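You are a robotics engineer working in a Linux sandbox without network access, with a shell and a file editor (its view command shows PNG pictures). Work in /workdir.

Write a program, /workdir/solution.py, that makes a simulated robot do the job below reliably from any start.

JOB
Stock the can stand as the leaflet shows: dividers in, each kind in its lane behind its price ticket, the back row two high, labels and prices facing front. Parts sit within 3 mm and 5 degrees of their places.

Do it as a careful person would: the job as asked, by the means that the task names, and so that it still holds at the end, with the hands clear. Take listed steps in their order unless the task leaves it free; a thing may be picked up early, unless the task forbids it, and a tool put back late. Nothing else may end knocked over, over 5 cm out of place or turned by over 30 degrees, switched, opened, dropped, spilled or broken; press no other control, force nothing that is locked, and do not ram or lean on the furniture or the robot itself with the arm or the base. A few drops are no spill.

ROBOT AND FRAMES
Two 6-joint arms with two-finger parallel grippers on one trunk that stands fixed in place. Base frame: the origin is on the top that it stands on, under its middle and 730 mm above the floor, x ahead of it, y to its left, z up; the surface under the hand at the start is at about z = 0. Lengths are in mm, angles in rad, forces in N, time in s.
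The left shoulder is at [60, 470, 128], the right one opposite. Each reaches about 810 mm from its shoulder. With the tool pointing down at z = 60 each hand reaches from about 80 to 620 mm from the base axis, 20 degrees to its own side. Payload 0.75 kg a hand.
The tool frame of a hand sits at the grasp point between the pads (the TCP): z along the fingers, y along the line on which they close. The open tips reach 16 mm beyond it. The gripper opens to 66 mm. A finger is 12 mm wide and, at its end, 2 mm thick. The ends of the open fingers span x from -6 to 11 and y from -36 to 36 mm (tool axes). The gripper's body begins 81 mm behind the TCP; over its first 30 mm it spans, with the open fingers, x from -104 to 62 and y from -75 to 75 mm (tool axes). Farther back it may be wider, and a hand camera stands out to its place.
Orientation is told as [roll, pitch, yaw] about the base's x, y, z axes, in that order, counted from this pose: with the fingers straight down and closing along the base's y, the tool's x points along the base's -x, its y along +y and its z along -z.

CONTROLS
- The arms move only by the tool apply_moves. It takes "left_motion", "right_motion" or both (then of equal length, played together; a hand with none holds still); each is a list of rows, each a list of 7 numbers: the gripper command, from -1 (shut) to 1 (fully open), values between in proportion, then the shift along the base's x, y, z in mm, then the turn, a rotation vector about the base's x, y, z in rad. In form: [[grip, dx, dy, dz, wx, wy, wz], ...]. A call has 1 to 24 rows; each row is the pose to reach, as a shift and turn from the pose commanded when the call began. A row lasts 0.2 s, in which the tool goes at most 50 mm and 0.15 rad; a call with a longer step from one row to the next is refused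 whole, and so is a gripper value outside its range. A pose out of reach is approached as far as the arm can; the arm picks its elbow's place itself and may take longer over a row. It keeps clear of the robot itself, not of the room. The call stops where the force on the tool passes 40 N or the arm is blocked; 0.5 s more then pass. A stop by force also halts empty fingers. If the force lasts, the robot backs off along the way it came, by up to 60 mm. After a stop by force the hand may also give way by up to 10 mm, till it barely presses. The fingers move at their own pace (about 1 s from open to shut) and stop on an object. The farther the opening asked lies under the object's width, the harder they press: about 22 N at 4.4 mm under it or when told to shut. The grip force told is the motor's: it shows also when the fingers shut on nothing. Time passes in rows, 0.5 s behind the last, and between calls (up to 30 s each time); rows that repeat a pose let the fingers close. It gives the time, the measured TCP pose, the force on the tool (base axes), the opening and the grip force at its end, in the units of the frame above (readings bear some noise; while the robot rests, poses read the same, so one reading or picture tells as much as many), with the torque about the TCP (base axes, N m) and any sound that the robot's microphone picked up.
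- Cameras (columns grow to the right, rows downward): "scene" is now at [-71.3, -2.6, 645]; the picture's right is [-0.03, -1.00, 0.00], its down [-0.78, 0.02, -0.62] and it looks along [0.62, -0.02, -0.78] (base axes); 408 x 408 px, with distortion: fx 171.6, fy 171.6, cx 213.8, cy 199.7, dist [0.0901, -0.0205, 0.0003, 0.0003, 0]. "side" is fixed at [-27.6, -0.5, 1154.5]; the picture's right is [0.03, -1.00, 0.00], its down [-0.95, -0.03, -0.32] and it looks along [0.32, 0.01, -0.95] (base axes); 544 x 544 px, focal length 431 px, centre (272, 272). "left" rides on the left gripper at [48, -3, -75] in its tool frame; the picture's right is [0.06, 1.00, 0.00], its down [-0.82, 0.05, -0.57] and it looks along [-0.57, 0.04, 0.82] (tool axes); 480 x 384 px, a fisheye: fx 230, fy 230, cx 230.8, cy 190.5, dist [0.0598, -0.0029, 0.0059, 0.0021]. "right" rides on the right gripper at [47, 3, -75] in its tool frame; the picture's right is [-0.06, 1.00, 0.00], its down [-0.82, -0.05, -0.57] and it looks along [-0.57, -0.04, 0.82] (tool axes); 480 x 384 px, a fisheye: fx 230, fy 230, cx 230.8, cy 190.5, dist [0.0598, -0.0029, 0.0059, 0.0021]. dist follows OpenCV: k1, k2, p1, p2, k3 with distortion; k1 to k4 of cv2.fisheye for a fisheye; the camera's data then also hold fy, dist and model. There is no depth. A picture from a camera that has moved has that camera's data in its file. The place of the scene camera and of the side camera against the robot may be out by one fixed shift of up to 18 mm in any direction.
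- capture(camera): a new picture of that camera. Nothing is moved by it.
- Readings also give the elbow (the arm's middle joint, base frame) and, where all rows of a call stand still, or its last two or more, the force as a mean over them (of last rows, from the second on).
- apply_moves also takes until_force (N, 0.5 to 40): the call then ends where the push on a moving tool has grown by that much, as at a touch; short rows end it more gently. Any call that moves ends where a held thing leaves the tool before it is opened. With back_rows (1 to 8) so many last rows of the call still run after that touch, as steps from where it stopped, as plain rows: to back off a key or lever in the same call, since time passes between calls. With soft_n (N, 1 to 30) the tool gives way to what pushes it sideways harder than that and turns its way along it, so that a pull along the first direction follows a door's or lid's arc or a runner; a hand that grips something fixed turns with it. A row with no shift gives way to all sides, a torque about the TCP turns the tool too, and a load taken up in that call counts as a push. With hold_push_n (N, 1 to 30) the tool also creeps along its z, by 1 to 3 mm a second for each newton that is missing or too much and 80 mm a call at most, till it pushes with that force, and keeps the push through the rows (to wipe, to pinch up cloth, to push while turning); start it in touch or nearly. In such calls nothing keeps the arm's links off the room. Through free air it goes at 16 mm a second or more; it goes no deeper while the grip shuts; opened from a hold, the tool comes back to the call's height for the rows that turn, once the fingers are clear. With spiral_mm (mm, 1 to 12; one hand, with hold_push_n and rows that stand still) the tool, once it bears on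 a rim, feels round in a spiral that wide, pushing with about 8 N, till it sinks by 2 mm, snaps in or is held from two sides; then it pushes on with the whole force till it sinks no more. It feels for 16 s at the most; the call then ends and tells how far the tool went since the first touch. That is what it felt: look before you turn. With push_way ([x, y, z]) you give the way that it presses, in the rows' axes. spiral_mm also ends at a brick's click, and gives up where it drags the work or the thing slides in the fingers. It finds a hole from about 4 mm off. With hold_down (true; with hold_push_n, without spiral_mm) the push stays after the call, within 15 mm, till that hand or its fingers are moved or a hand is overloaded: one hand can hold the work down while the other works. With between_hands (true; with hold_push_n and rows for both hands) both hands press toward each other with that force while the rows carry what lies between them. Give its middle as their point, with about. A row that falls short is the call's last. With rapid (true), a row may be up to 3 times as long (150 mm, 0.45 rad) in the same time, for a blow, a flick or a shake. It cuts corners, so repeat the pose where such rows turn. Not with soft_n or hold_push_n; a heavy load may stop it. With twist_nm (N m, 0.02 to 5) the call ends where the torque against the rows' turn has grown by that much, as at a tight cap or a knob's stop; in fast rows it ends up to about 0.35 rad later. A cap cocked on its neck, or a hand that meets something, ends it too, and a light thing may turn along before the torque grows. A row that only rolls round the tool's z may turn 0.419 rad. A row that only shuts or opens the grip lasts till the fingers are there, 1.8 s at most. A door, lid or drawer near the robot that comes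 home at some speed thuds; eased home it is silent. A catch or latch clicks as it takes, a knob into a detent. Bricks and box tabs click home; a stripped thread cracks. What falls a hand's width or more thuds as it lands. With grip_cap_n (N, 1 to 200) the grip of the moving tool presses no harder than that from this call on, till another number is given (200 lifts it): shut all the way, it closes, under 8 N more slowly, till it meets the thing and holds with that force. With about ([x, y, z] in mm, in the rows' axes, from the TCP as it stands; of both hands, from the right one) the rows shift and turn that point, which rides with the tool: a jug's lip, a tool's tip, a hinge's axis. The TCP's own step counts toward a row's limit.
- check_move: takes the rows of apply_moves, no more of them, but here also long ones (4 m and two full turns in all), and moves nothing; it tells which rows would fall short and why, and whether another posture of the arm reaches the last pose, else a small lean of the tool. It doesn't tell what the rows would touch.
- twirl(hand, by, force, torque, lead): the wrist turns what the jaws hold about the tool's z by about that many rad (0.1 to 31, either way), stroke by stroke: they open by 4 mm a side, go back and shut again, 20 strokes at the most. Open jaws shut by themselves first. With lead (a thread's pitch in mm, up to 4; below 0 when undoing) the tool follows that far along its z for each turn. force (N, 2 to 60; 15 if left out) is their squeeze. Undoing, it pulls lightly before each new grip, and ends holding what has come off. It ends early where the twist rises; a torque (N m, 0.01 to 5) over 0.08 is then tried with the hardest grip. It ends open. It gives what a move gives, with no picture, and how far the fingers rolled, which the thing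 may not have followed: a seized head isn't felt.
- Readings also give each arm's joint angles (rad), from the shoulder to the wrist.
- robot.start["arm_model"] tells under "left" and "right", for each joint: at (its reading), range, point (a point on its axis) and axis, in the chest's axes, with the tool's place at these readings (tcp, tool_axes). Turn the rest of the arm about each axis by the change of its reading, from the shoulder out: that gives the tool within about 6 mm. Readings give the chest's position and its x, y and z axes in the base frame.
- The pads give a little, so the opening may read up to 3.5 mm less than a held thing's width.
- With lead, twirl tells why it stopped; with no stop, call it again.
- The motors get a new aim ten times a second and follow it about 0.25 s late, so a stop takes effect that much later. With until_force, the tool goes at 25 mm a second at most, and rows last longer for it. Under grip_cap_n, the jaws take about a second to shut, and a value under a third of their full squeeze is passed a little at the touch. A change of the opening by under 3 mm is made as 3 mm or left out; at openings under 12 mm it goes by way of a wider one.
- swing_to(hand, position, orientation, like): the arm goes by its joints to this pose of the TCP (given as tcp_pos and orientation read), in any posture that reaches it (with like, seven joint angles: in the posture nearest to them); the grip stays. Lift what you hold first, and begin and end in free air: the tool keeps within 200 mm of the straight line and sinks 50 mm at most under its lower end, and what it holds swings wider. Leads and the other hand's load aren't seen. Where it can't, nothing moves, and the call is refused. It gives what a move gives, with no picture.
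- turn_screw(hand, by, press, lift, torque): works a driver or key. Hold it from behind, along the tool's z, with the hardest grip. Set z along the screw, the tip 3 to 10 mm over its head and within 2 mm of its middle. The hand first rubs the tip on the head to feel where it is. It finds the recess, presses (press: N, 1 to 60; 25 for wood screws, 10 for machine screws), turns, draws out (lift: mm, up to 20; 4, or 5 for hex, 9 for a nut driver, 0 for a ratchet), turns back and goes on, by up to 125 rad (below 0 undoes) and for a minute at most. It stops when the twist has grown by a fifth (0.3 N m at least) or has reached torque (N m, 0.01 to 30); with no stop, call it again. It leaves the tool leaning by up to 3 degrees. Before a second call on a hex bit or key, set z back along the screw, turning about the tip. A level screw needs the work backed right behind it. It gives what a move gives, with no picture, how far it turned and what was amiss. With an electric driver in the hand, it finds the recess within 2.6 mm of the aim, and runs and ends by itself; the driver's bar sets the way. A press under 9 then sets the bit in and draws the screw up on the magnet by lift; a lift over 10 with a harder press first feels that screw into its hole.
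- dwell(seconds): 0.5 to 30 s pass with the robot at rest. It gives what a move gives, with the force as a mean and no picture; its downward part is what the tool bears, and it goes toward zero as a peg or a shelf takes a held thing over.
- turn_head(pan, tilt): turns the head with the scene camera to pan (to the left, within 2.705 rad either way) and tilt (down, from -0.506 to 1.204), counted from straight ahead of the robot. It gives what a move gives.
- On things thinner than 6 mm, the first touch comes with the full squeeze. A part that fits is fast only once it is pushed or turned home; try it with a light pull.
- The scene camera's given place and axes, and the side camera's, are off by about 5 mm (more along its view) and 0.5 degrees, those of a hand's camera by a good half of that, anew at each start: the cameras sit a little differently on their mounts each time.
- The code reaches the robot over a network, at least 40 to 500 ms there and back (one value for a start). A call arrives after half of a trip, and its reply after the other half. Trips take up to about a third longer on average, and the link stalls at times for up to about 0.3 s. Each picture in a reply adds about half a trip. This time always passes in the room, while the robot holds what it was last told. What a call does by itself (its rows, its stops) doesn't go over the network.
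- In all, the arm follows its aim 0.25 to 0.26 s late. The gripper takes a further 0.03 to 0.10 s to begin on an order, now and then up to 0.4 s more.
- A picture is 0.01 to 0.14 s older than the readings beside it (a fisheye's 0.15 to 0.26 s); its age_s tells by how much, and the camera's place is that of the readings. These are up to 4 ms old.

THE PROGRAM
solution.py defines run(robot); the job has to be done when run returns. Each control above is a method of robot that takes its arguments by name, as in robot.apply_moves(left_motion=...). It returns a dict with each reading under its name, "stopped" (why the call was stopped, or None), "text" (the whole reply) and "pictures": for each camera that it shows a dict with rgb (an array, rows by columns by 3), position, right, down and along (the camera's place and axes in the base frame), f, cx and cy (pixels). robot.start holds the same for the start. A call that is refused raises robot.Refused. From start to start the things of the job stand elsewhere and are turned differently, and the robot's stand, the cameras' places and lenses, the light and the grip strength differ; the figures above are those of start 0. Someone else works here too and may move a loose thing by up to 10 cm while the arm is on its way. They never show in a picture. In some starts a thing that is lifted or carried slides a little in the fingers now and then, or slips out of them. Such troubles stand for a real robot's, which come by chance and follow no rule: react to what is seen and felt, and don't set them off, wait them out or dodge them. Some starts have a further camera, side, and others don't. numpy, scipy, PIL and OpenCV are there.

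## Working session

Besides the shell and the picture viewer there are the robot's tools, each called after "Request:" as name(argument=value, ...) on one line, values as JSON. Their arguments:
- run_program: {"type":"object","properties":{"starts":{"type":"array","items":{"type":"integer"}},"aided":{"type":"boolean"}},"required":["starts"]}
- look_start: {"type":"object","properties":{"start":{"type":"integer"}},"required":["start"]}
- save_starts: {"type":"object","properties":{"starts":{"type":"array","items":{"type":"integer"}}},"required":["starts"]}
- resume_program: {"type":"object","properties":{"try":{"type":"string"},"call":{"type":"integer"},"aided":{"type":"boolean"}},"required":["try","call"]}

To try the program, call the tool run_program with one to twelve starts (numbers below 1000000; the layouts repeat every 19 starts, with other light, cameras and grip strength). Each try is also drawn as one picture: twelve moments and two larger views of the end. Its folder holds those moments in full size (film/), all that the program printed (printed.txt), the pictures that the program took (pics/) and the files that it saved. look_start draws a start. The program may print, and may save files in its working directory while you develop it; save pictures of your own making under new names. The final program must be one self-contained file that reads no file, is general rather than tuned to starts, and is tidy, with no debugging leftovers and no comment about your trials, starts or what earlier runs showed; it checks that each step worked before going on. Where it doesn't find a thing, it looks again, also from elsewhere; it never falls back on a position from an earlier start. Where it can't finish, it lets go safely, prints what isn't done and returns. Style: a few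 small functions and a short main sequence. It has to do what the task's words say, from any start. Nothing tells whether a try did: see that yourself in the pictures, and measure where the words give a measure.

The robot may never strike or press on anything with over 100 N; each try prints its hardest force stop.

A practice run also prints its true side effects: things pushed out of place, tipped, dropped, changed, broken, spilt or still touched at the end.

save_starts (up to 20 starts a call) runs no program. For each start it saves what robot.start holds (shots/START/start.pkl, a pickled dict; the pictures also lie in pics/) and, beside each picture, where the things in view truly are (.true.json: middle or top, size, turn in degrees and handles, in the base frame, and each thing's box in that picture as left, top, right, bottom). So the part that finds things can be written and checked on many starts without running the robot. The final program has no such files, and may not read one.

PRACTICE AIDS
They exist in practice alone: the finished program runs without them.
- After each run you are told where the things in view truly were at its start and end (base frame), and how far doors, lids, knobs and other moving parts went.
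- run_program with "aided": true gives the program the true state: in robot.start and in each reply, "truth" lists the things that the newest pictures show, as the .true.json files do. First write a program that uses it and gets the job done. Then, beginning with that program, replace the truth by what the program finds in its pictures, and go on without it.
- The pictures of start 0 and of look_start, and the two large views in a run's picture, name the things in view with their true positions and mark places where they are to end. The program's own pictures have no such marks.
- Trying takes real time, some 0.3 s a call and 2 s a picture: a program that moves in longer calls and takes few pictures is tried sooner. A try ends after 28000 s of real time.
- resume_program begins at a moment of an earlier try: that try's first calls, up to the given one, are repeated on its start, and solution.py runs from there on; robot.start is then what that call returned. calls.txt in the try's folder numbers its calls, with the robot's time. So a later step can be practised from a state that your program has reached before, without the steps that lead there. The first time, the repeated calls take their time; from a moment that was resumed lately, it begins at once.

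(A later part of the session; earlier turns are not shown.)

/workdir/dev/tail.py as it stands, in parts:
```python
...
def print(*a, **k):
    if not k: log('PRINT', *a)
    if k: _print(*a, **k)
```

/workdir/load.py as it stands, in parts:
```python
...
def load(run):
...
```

View /workdir/v/ends2.png

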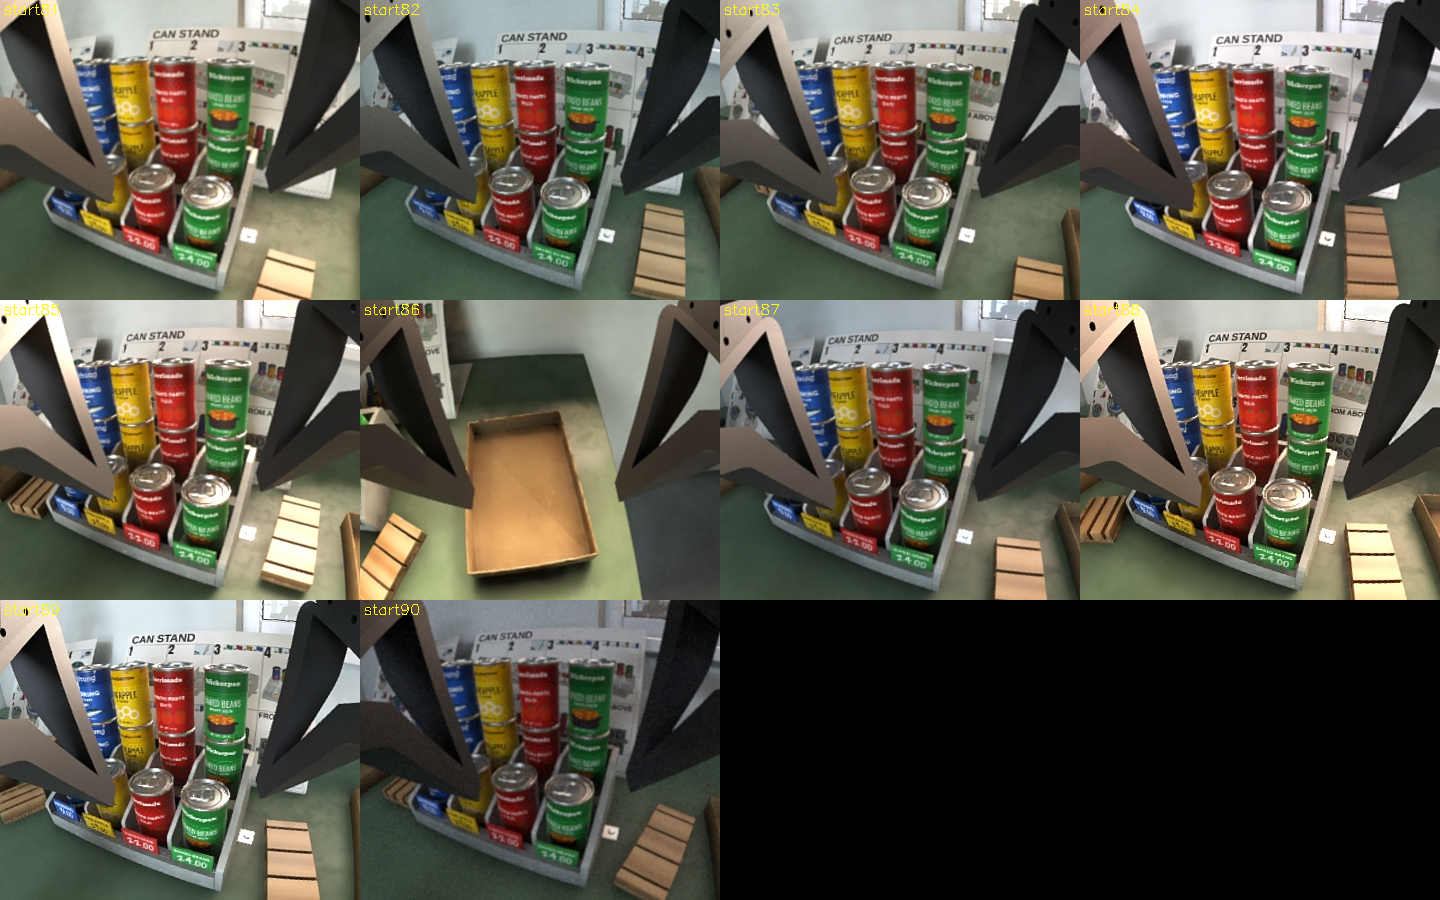

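View /workdir/v/ends.png

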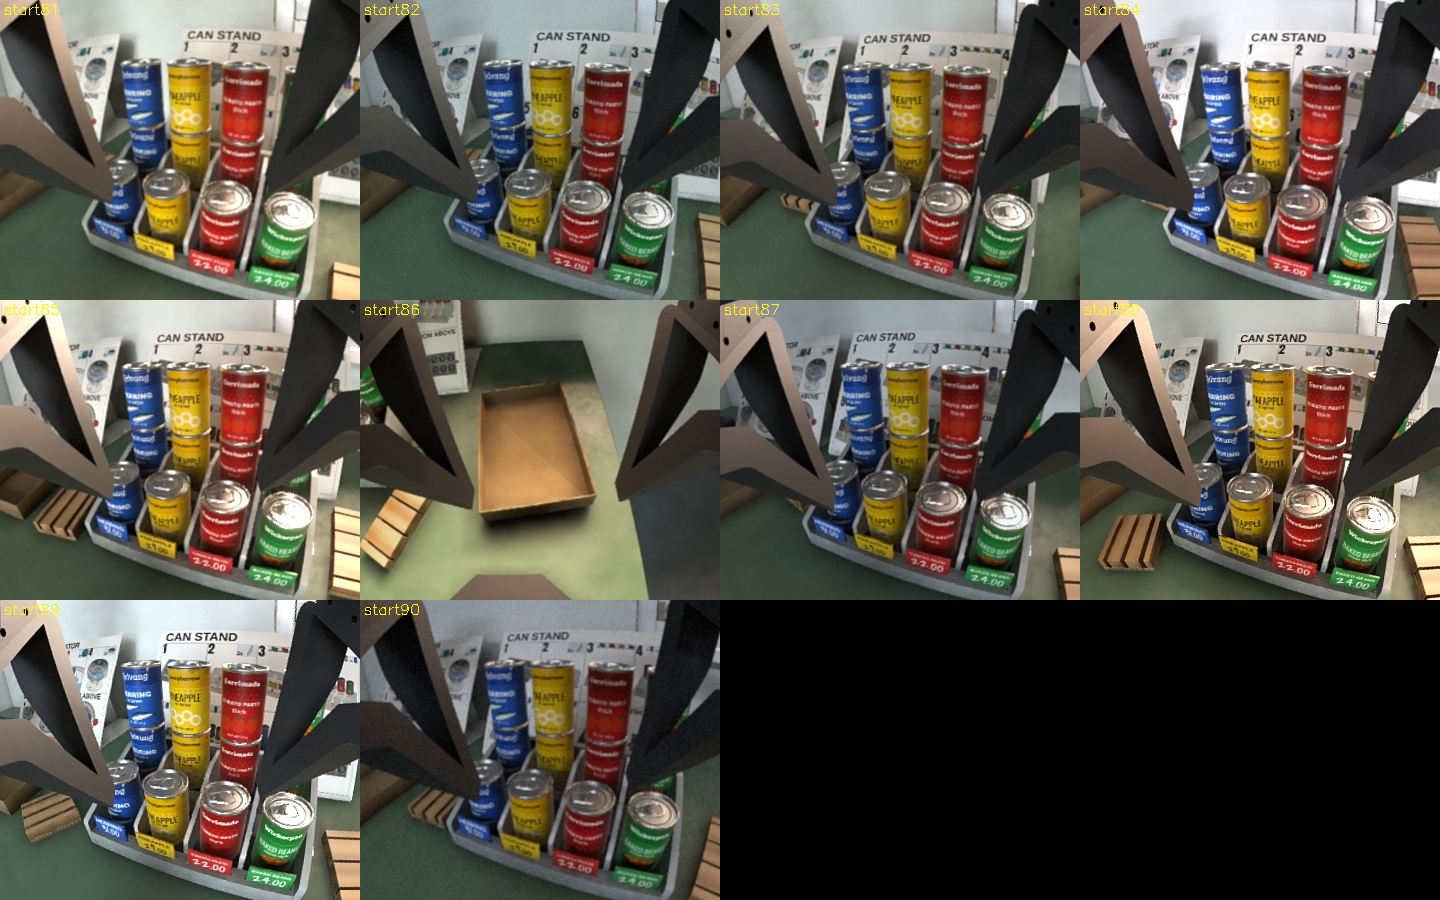

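View /workdir/runs/036_start86/film.png

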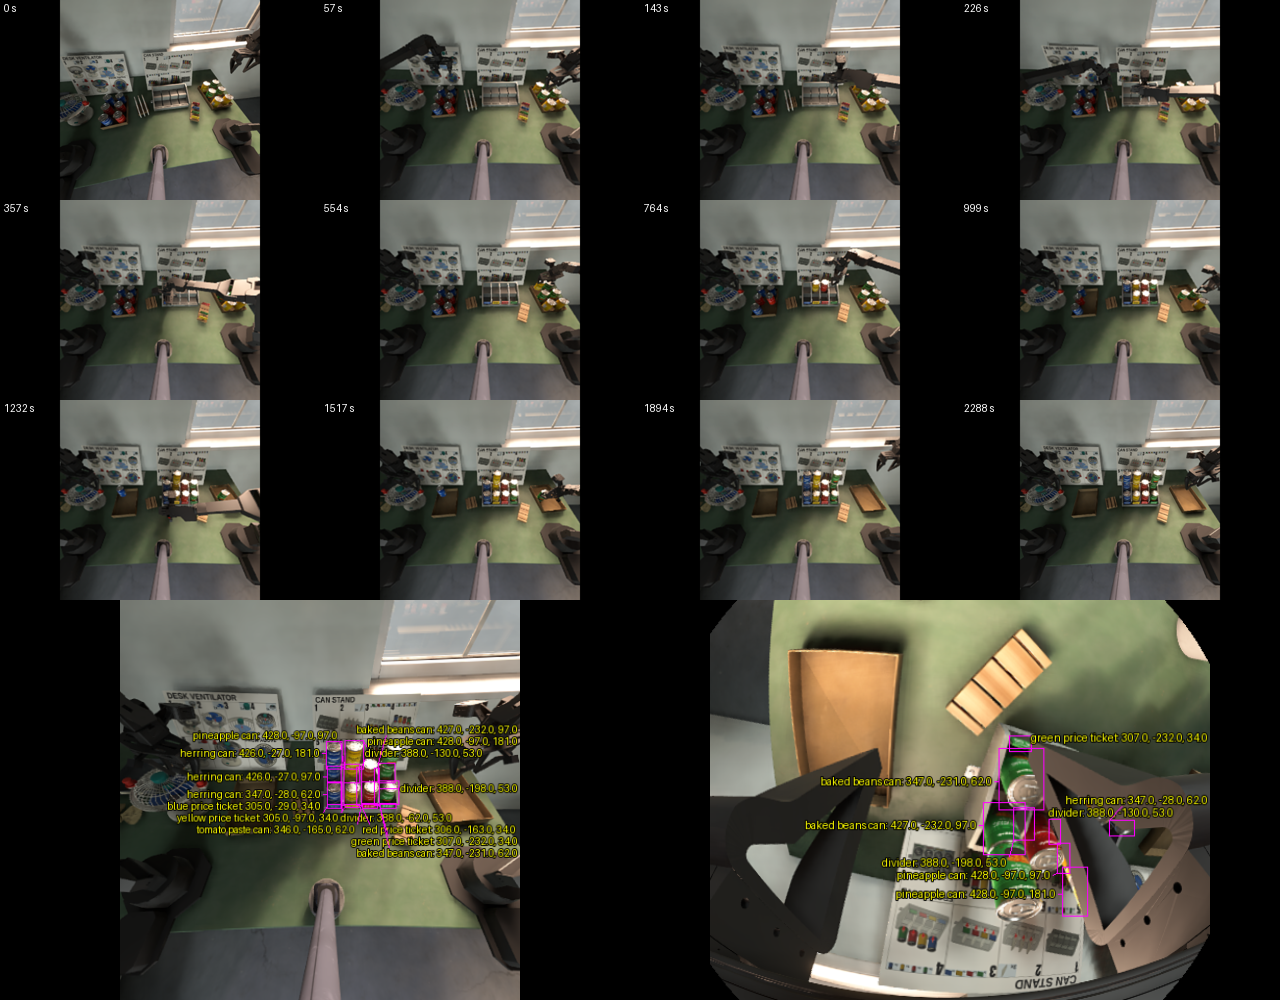

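```bash
cd /workdir && ls runs/036_start86/pics | wc -l; ls runs/036_start86/pics | head -5; python3 - <<'E'
import re
L=[l.split() for l in open('runs/036_start86/calls.txt')]
# long pauses = surveys
for a,b in zip(L,L[1:]):
    if float(b[1])-float(a[1])>20: print(a,b)
E
cat src/60_planning.py
```

```text
838
000_left.json
000_left.png
000_right.json
000_right.png
000_scene.json
['61', '90.9', 's', 'capture'] ['62', '126.3', 's', 'apply_moves']
['318', '618.6', 's', 'capture'] ['319', '651.8', 's', 'apply_moves']
['713', '1302.1', 's', 'capture'] ['714', '1333.8', 's', 'apply_moves']
['756', '1389.2', 's', 'capture'] ['757', '1420.9', 's', 'apply_moves']
['799', '1477.1', 's', 'capture'] ['800', '1510.1', 's', 'apply_moves']
['853', '1585.0', 's', 'capture'] ['854', '1619.4', 's', 'apply_moves']
['980', '1813.2', 's', 'capture'] ['981', '1845.0', 's', 'apply_moves']
['1023', '1901.0', 's', 'capture'] ['1024', '1932.7', 's', 'apply_moves']
['1066', '1989.3', 's', 'capture'] ['1067', '2021.3', 's', 'apply_moves']
['1109', '2077.6', 's', 'capture'] ['1110', '2109.3', 's', 'apply_moves']
['1152', '2165.6', 's', 'capture'] ['1153', '2197.4', 's', 'apply_moves']
['1195', '2253.0', 's', 'capture'] ['1196', '2284.8', 's', 'apply_moves']


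# ---------------------------------------------------------------- planning

class Handling:
    """How a kind of part is held, looked at and carried."""

    def __init__(self, grasps, width, opening, cruise, peek=None):
        self.grasps, self.width, self.opening, self.cruise, self.peek = grasps, width, opening, cruise, peek


def from_above(spot, headings, tilts):
    """Grasps of a standing part, each with its cost."""
    return [(hand_pose(spot, heading * DEG, tilt * DEG), tilt / 25 + max(0, abs(heading) - 60) / 60)
            for heading in headings for tilt in tilts]


def along_one_side():
    """Grasps of a fallen can, each with its cost; the tilt counts from its top end."""
    tilts = np.array([10, 25, 35, 42, 50, 58, 75, 90, 110, 122, 135]) * DEG
    return [(hand_pose(CAN.middle + (0, 0, off), 0, tilt) @ flat(0, 0, 6.5, flip), (off / 11) ** 2)
            for tilt, off, flip in itertools.product(tilts, range(-20, 21, 10), (0, np.pi)) if off * np.cos(tilt) > -4]


HANDLING = {
    DIVIDER: Handling(from_above((9, 0, 64), [0], (20, 30, 40, 50)), width=6, opening=18, cruise=70, peek=(60, 45, 55)),
    TICKET: Handling(from_above((0, 0, 20), (-90, 90), (0, 10, 20)), width=3, opening=20, cruise=65, peek=(15, 40, 45)),
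    CAN: Handling(from_above((0, 0, 63), range(-165, 181, 15), (0, 10, 20, 28, 35)), 53, 62, 112, peek=(60, 0, 47)),
}
FALLEN_CAN = Handling(along_one_side(), width=53, opening=63, cruise=100)
RAIL_ENDS = (0, -75, -100), (0, 75, -100)


def handling_of(part):
    return FALLEN_CAN if toppled(part.pose) else HANDLING[part.shape]


def in_stand(T):
    return -5 < T[0, 3] < WALL_BACK and abs(T[1, 3]) < OUTER


def stacked(T):
    return T[2, 3] > BACK_FLOOR + CAN_HEIGHT / 2


def wrist_angles(wrist, tips):
    """How far the wrist bends and the hand rolls at a pose, given the line from the shoulder to the wrist."""
    out = np.hypot(*wrist[:2])
    slope = np.arctan2(wrist[2], out) - np.arccos(np.linalg.norm(wrist) / (STRETCH + 5))
    forearm = np.append(np.cos(slope) * wrist[:2] / out, np.sin(slope))
    x, y, z = forearm @ tips[:3, :3]
    return np.arccos(z), abs(np.arctan2(y, -x))


def strain(arm, tips):
    """How awkward a pose is for the arm; infinite where it cannot take it."""
    if tips[2, 2] > -0.45 or abs(tips[2, 1]) > 0.6:
        return np.inf
    wrist = arm.wrist(tips)
    stretch, out = np.linalg.norm(wrist), np.hypot(*wrist[:2])
    roll = abs(wrap(heading_of(tips) - np.arctan2(wrist[1], wrist[0])))
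    from_base = np.linalg.norm((carry(tips, RAIL_ENDS) - arm.shoulder)[:, :2], axis=1).min()
    if stretch > STRETCH - 2 or out < 105 or from_base < 85 or roll > 145 * DEG:
        return np.inf
    bend, twist = wrist_angles(wrist, tips)
    spare = arm.off_mast(tips) - arm.berth
    if not 0.25 < bend < 2.1 or twist > 2.9 or spare < 0:
        return np.inf
    cramp = max(0, 160 - out) / 30 + max(0, 125 - from_base) / 8 + max(0, 20 - spare) / 4
    cramp += max(0, lean_of(tips) / DEG - 50) / 4 + max(0, 0.45 - bend, bend - 1.95) * 10 + 4 * abs(tips[2, 1])
    return (max(0, stretch - 530) / 35) ** 2 + (max(0, stretch - 570) / 8) ** 2 + cramp + roll ** 2 / 6


def grasp_costs(scene, arm, part, T):
    """The cost of each grasp of a part at T; a tilted hand sees a can's label and, on a stack, the lower can."""
    handling, costs = handling_of(part), []
    least_tilt = 28 if stacked(T) else 10 if part.shape is CAN and in_stand(T) else 0
    for grasp, _ in handling.grasps:
        tips = T @ grasp
        cost = max(strain(arm, tips), strain(arm, raised(tips, max(25, handling.cruise - T[2, 3]))))
        if cost < np.inf:
            room = scene.clearance(carry(tips, hand_points(handling.opening)), part)
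            cost += np.inf if room < 1.5 else max(0, 10 - room) ** 2 / 12
        costs.append(cost + max(0, least_tilt - lean_of(grasp) / DEG) / 10)
    return np.array(costs)


def vacant(scene, part, places, room):
    """The places whose middle is that far from the middles of the other parts, on the table or in the stand alike."""
    others = [other.pose @ pose(other.shape.middle) for other in scene.parts if other is not part]
    return [T for T in places if all(apart(P, T @ pose(part.shape.middle)) > room + 22 * (int(toppled(P)) + toppled(T))
                                     for P in others if in_stand(P) == in_stand(T))]


def table_places(scene, part, yaws, rest=np.eye(4)):
    """Free places for a can in front of the stand."""
    return vacant(scene, part, [flat(-75, y, 0, yaw * DEG) @ rest for y in (0, 80, -80) for yaw in yaws], 75)


def stopovers(scene, part):
    """Free places where a part can be put down for a new grip or for the other hand."""
    if toppled(part.pose):
        return table_places(scene, part, range(0, 360, 30), ON_ITS_SIDE)
    if part.shape is CAN:
        return table_places(scene, part, range(-90, 91, 30))
    return vacant(scene, part, [place for shape, _, place in layout() if shape is part.shape], 20)


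def spins(part):
    """The poses that a part may be taken to have: a fallen can may be gripped from any side."""
    return [part.pose @ flat(0, 0, 0, turn) for turn in (TURNS[::10] if toppled(part.pose) else [0])]


def plan(scene, parts, goals):
    """The first leg (part, arm, grasp, target) of the easiest way, if any, for one of the parts to one of the goals."""
    grasps, own = zip(*handling_of(parts[0]).grasps)
    taking = [(own + grasp_costs(scene, arm, part, T), part, T, arm)
              for part in parts for T in spins(part) for arm in scene.arms]
    giving = [(grasp_costs(scene, arm, parts[0], goal), arm, goal) for arm in scene.arms for goal in goals]
    direct = min([np.min(costs + take[0]) for costs, arm, _ in giving for take in taking if take[3] is arm], default=0)
    if giving and (direct > 7 or toppled(parts[0].pose)):
        last_legs = giving[:]
        for stop in stopovers(scene, parts[0]):
            there = {arm: grasp_costs(scene, arm, parts[0], stop) for arm in scene.arms}
            onward = 3 + min((own + there[arm] + costs).min() for costs, arm, _ in last_legs)
            giving += [(costs + onward, arm, stop) for arm, costs in there.items()]
    legs = [(take[0] + costs, *take[1:], goal) for take in taking for costs, arm, goal in giving if take[3] is arm]
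    return easiest(scene, legs, grasps)


def easiest(scene, legs, grasps):
    """The cheapest leg and grasp, varied after setbacks; the robot checks the steep poses for a fallen can first."""
    whim = np.random.default_rng(scene.setbacks).uniform(0, 1.5 * max(0, scene.setbacks - 1), len(grasps))
    costs = np.array([leg[0] + whim for leg in legs])
    while costs.min(initial=np.inf) < np.inf:
        row, column = np.unravel_index(costs.argmin(), costs.shape)
        (_, part, start, arm, target), grasp = legs[row], grasps[column]
        if toppled(start) and not reaches(arm, start @ grasp):
            costs[[leg[3] is arm and leg[2] is start for leg in legs], column] = np.inf
        elif toppled(start) and not reaches(arm, target @ grasp):
            costs[[leg[3] is arm and leg[4] is target for leg in legs], column] = np.inf
        else:
            part.pose = start
            return part, arm, grasp, target
    return None


def reaches(arm, tips):
    """Whether the arm keeps clear of the robot at a pose, with some room to spare toward its shoulder."""
    inward = -arm.wrist(tips) * (1, 1, 0)
    tips = moved(tips, 8 * inward / np.linalg.norm(inward))
    return arm.clear_of_body(arm.joints_along(unwound(arm, arm.tips, tips))[-1])


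def passable(scene, arm, corners, stretch):
    """Whether the hand and its load keep clear on a way, the more so the farther from its ends."""
    points = hand_points(OPEN if arm.grip == OPEN else arm.opening)
    if arm.held:
        points = np.concatenate([points, carry(arm.hold, arm.held.shape.shell)])
    berth = min(arm.berth, arm.off_mast(corners[0]), arm.off_mast(corners[-1])) - 5
    for T in [T for A, B in itertools.pairwise(corners) for T in between(A, B, 15.0)]:
        out = min(apart(T, corners[0]), apart(T, corners[-1]))
        low = carry(raised(T, -min(10, 0.3 * out)), points)
        if np.linalg.norm(arm.wrist(T)) > stretch or low[:, 2].min() < min(45, out) or arm.off_mast(T) < berth:
            return False
        if scene.clearance(low) < min(12, 2 + 0.15 * out):
            return False
    return True


def unwound(arm, A, B):
    """The corners from A on to B: a wide turn of the hand goes the way round that the wrist allows."""
    steep = lean_of(A) > 38 * DEG
    if abs(heading_of(B) - heading_of(A)) < (45 if steep else 90) * DEG:
        return [B]
    middle = (A + B)[:3, 3] / 2
    ahead = np.arctan2(*(middle - arm.shoulder)[1::-1])
    heading = ahead + (wrap(heading_of(A) - ahead) + wrap(heading_of(B) - ahead)) / 2
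    return [hand_pose(middle, heading, 0 if steep else lean_of(A)), B]


def ways(arm, start, goal):
    """Ways between two poses, the lowest first: straight across, by the stand's front, or wide of the mast."""
    for height in min(start[2, 3], goal[2, 3]) + np.arange(0, 260, 12):
        first, last = (raised(T, max(0, height - T[2, 3])) for T in (start, goal))
        yield [first] + unwound(arm, first, last)
        for shift in lambda T: in_stand(T) * min(0, 25 - T[0, 3]), lambda T: max(0, -T[0, 3]):
            out, back = (moved(T, (shift(T), 0, 0)) for T in (first, last))
            if apart(first, out) + apart(last, back) > 40 and apart(first, last) > 100:
                yield [first, out] + unwound(arm, out, back) + [last]


def route(scene, arm, goal):
    """Moves the hand to a pose by the lowest way that is clear, and without stretching the arm if it can."""
    arm.parked, start = False, arm.tips
    needed = max(np.linalg.norm(arm.wrist(T)) for T in (start, goal))
    for stretch in max(needed + 3, STRETCH - 15), STRETCH + 8:
        for corners in ways(arm, start, goal):
            if passable(scene, arm, corners, stretch):
                corners = [T for T, before in zip(corners + [goal], [start] + corners) if not np.allclose(T, before)]
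                return arm.glide(*corners or [goal])
    raise Trouble(f"the {arm.name} hand has no clear way")


def park(scene, arm):
    """Takes a hand up and back to its own side."""
    if not arm.parked:
        x, y, _ = arm.shoulder
        route(scene, arm, hand_pose((x + 190, y - arm.side * 110, 260), -arm.side * 20 * DEG, 0))
        arm.parked = True


def travel(scene, arm, goal):
    park(scene, scene.other(arm))
    route(scene, arm, goal)
```

```bash
cd /workdir && sed -n 655,676p runs/036_start86/calls.txt | tr '\n' ';'; echo; python3 - <<'E'
import glob,json,cv2,numpy as np
L=[l.split() for l in open('runs/036_start86/calls.txt')]
caps=[int(l[0]) for l in L if l[3]=='capture']
F=sorted(glob.glob('runs/036_start86/pics/*.png'),key=lambda f:int(f.split('/')[-1].split('_')[0]))
F=[f for f in F if not f.split('/')[-1].startswith('000')]
print(len(caps),len(F))
sel=[(c,f) for c,f in zip(caps,F) if 650<=c<=680]
ims=[]
for c,f in sel:
    j=json.load(open(f[:-3]+'json')); print(c,f,np.round(j['position']),np.round(j['along'],2))
    im=cv2.resize(cv2.imread(f),(360,288)); cv2.putText(im,str(c),(5,18),0,.6,(0,255,255),1); ims.append(im)
ims=ims[:12]
while len(ims)%4: ims.append(ims[0]*0)
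cv2.imwrite('v/a.png',np.vstack([np.hstack(ims[i:i+4]) for i in range(0,len(ims),4)]))
E
```

```text
655 1215.1 s apply_moves;656 1217.1 s apply_moves;657 1217.2 s capture;658 1222.0 s apply_moves;659 1226.0 s apply_moves;660 1226.0 s capture;661 1228.4 s apply_moves;662 1228.5 s capture;663 1230.0 s apply_moves;664 1232.4 s apply_moves;665 1234.6 s apply_moves;666 1236.7 s apply_moves;667 1236.8 s capture;668 1239.7 s apply_moves;669 1241.1 s apply_moves;670 1242.8 s apply_moves;671 1246.2 s apply_moves;672 1250.4 s apply_moves;673 1250.5 s capture;674 1252.9 s apply_moves;675 1252.9 s capture;676 1255.3 s apply_moves;
415 415
651 runs/036_start86/pics/704_left.png [166.  -6. 139.] [ 0.6  -0.58 -0.54]
657 runs/036_start86/pics/710_left.png [124.  39. 181.] [ 0.6  -0.59 -0.53]
660 runs/036_start86/pics/713_right.png [ 74. -40. 169.] [ 0.9   0.01 -0.43]
662 runs/036_start86/pics/715_right.png [134. -36. 159.] [ 0.9  -0.01 -0.43]
667 runs/036_start86/pics/721_right.png [133. -38. 157.] [ 0.9   0.   -0.44]
673 runs/036_start86/pics/727_left.png [185. -15. 252.] [ 0.63  0.03 -0.78]
675 runs/036_start86/pics/729_left.png [ 92. -15. 255.] [ 0.64  0.01 -0.77]
677 runs/036_start86/pics/731_left.png [ 65.  85. 255.] [ 0.64 -0.   -0.77]
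679 runs/036_start86/pics/733_left.png [145.  85. 256.] [ 0.64  0.01 -0.77]
```

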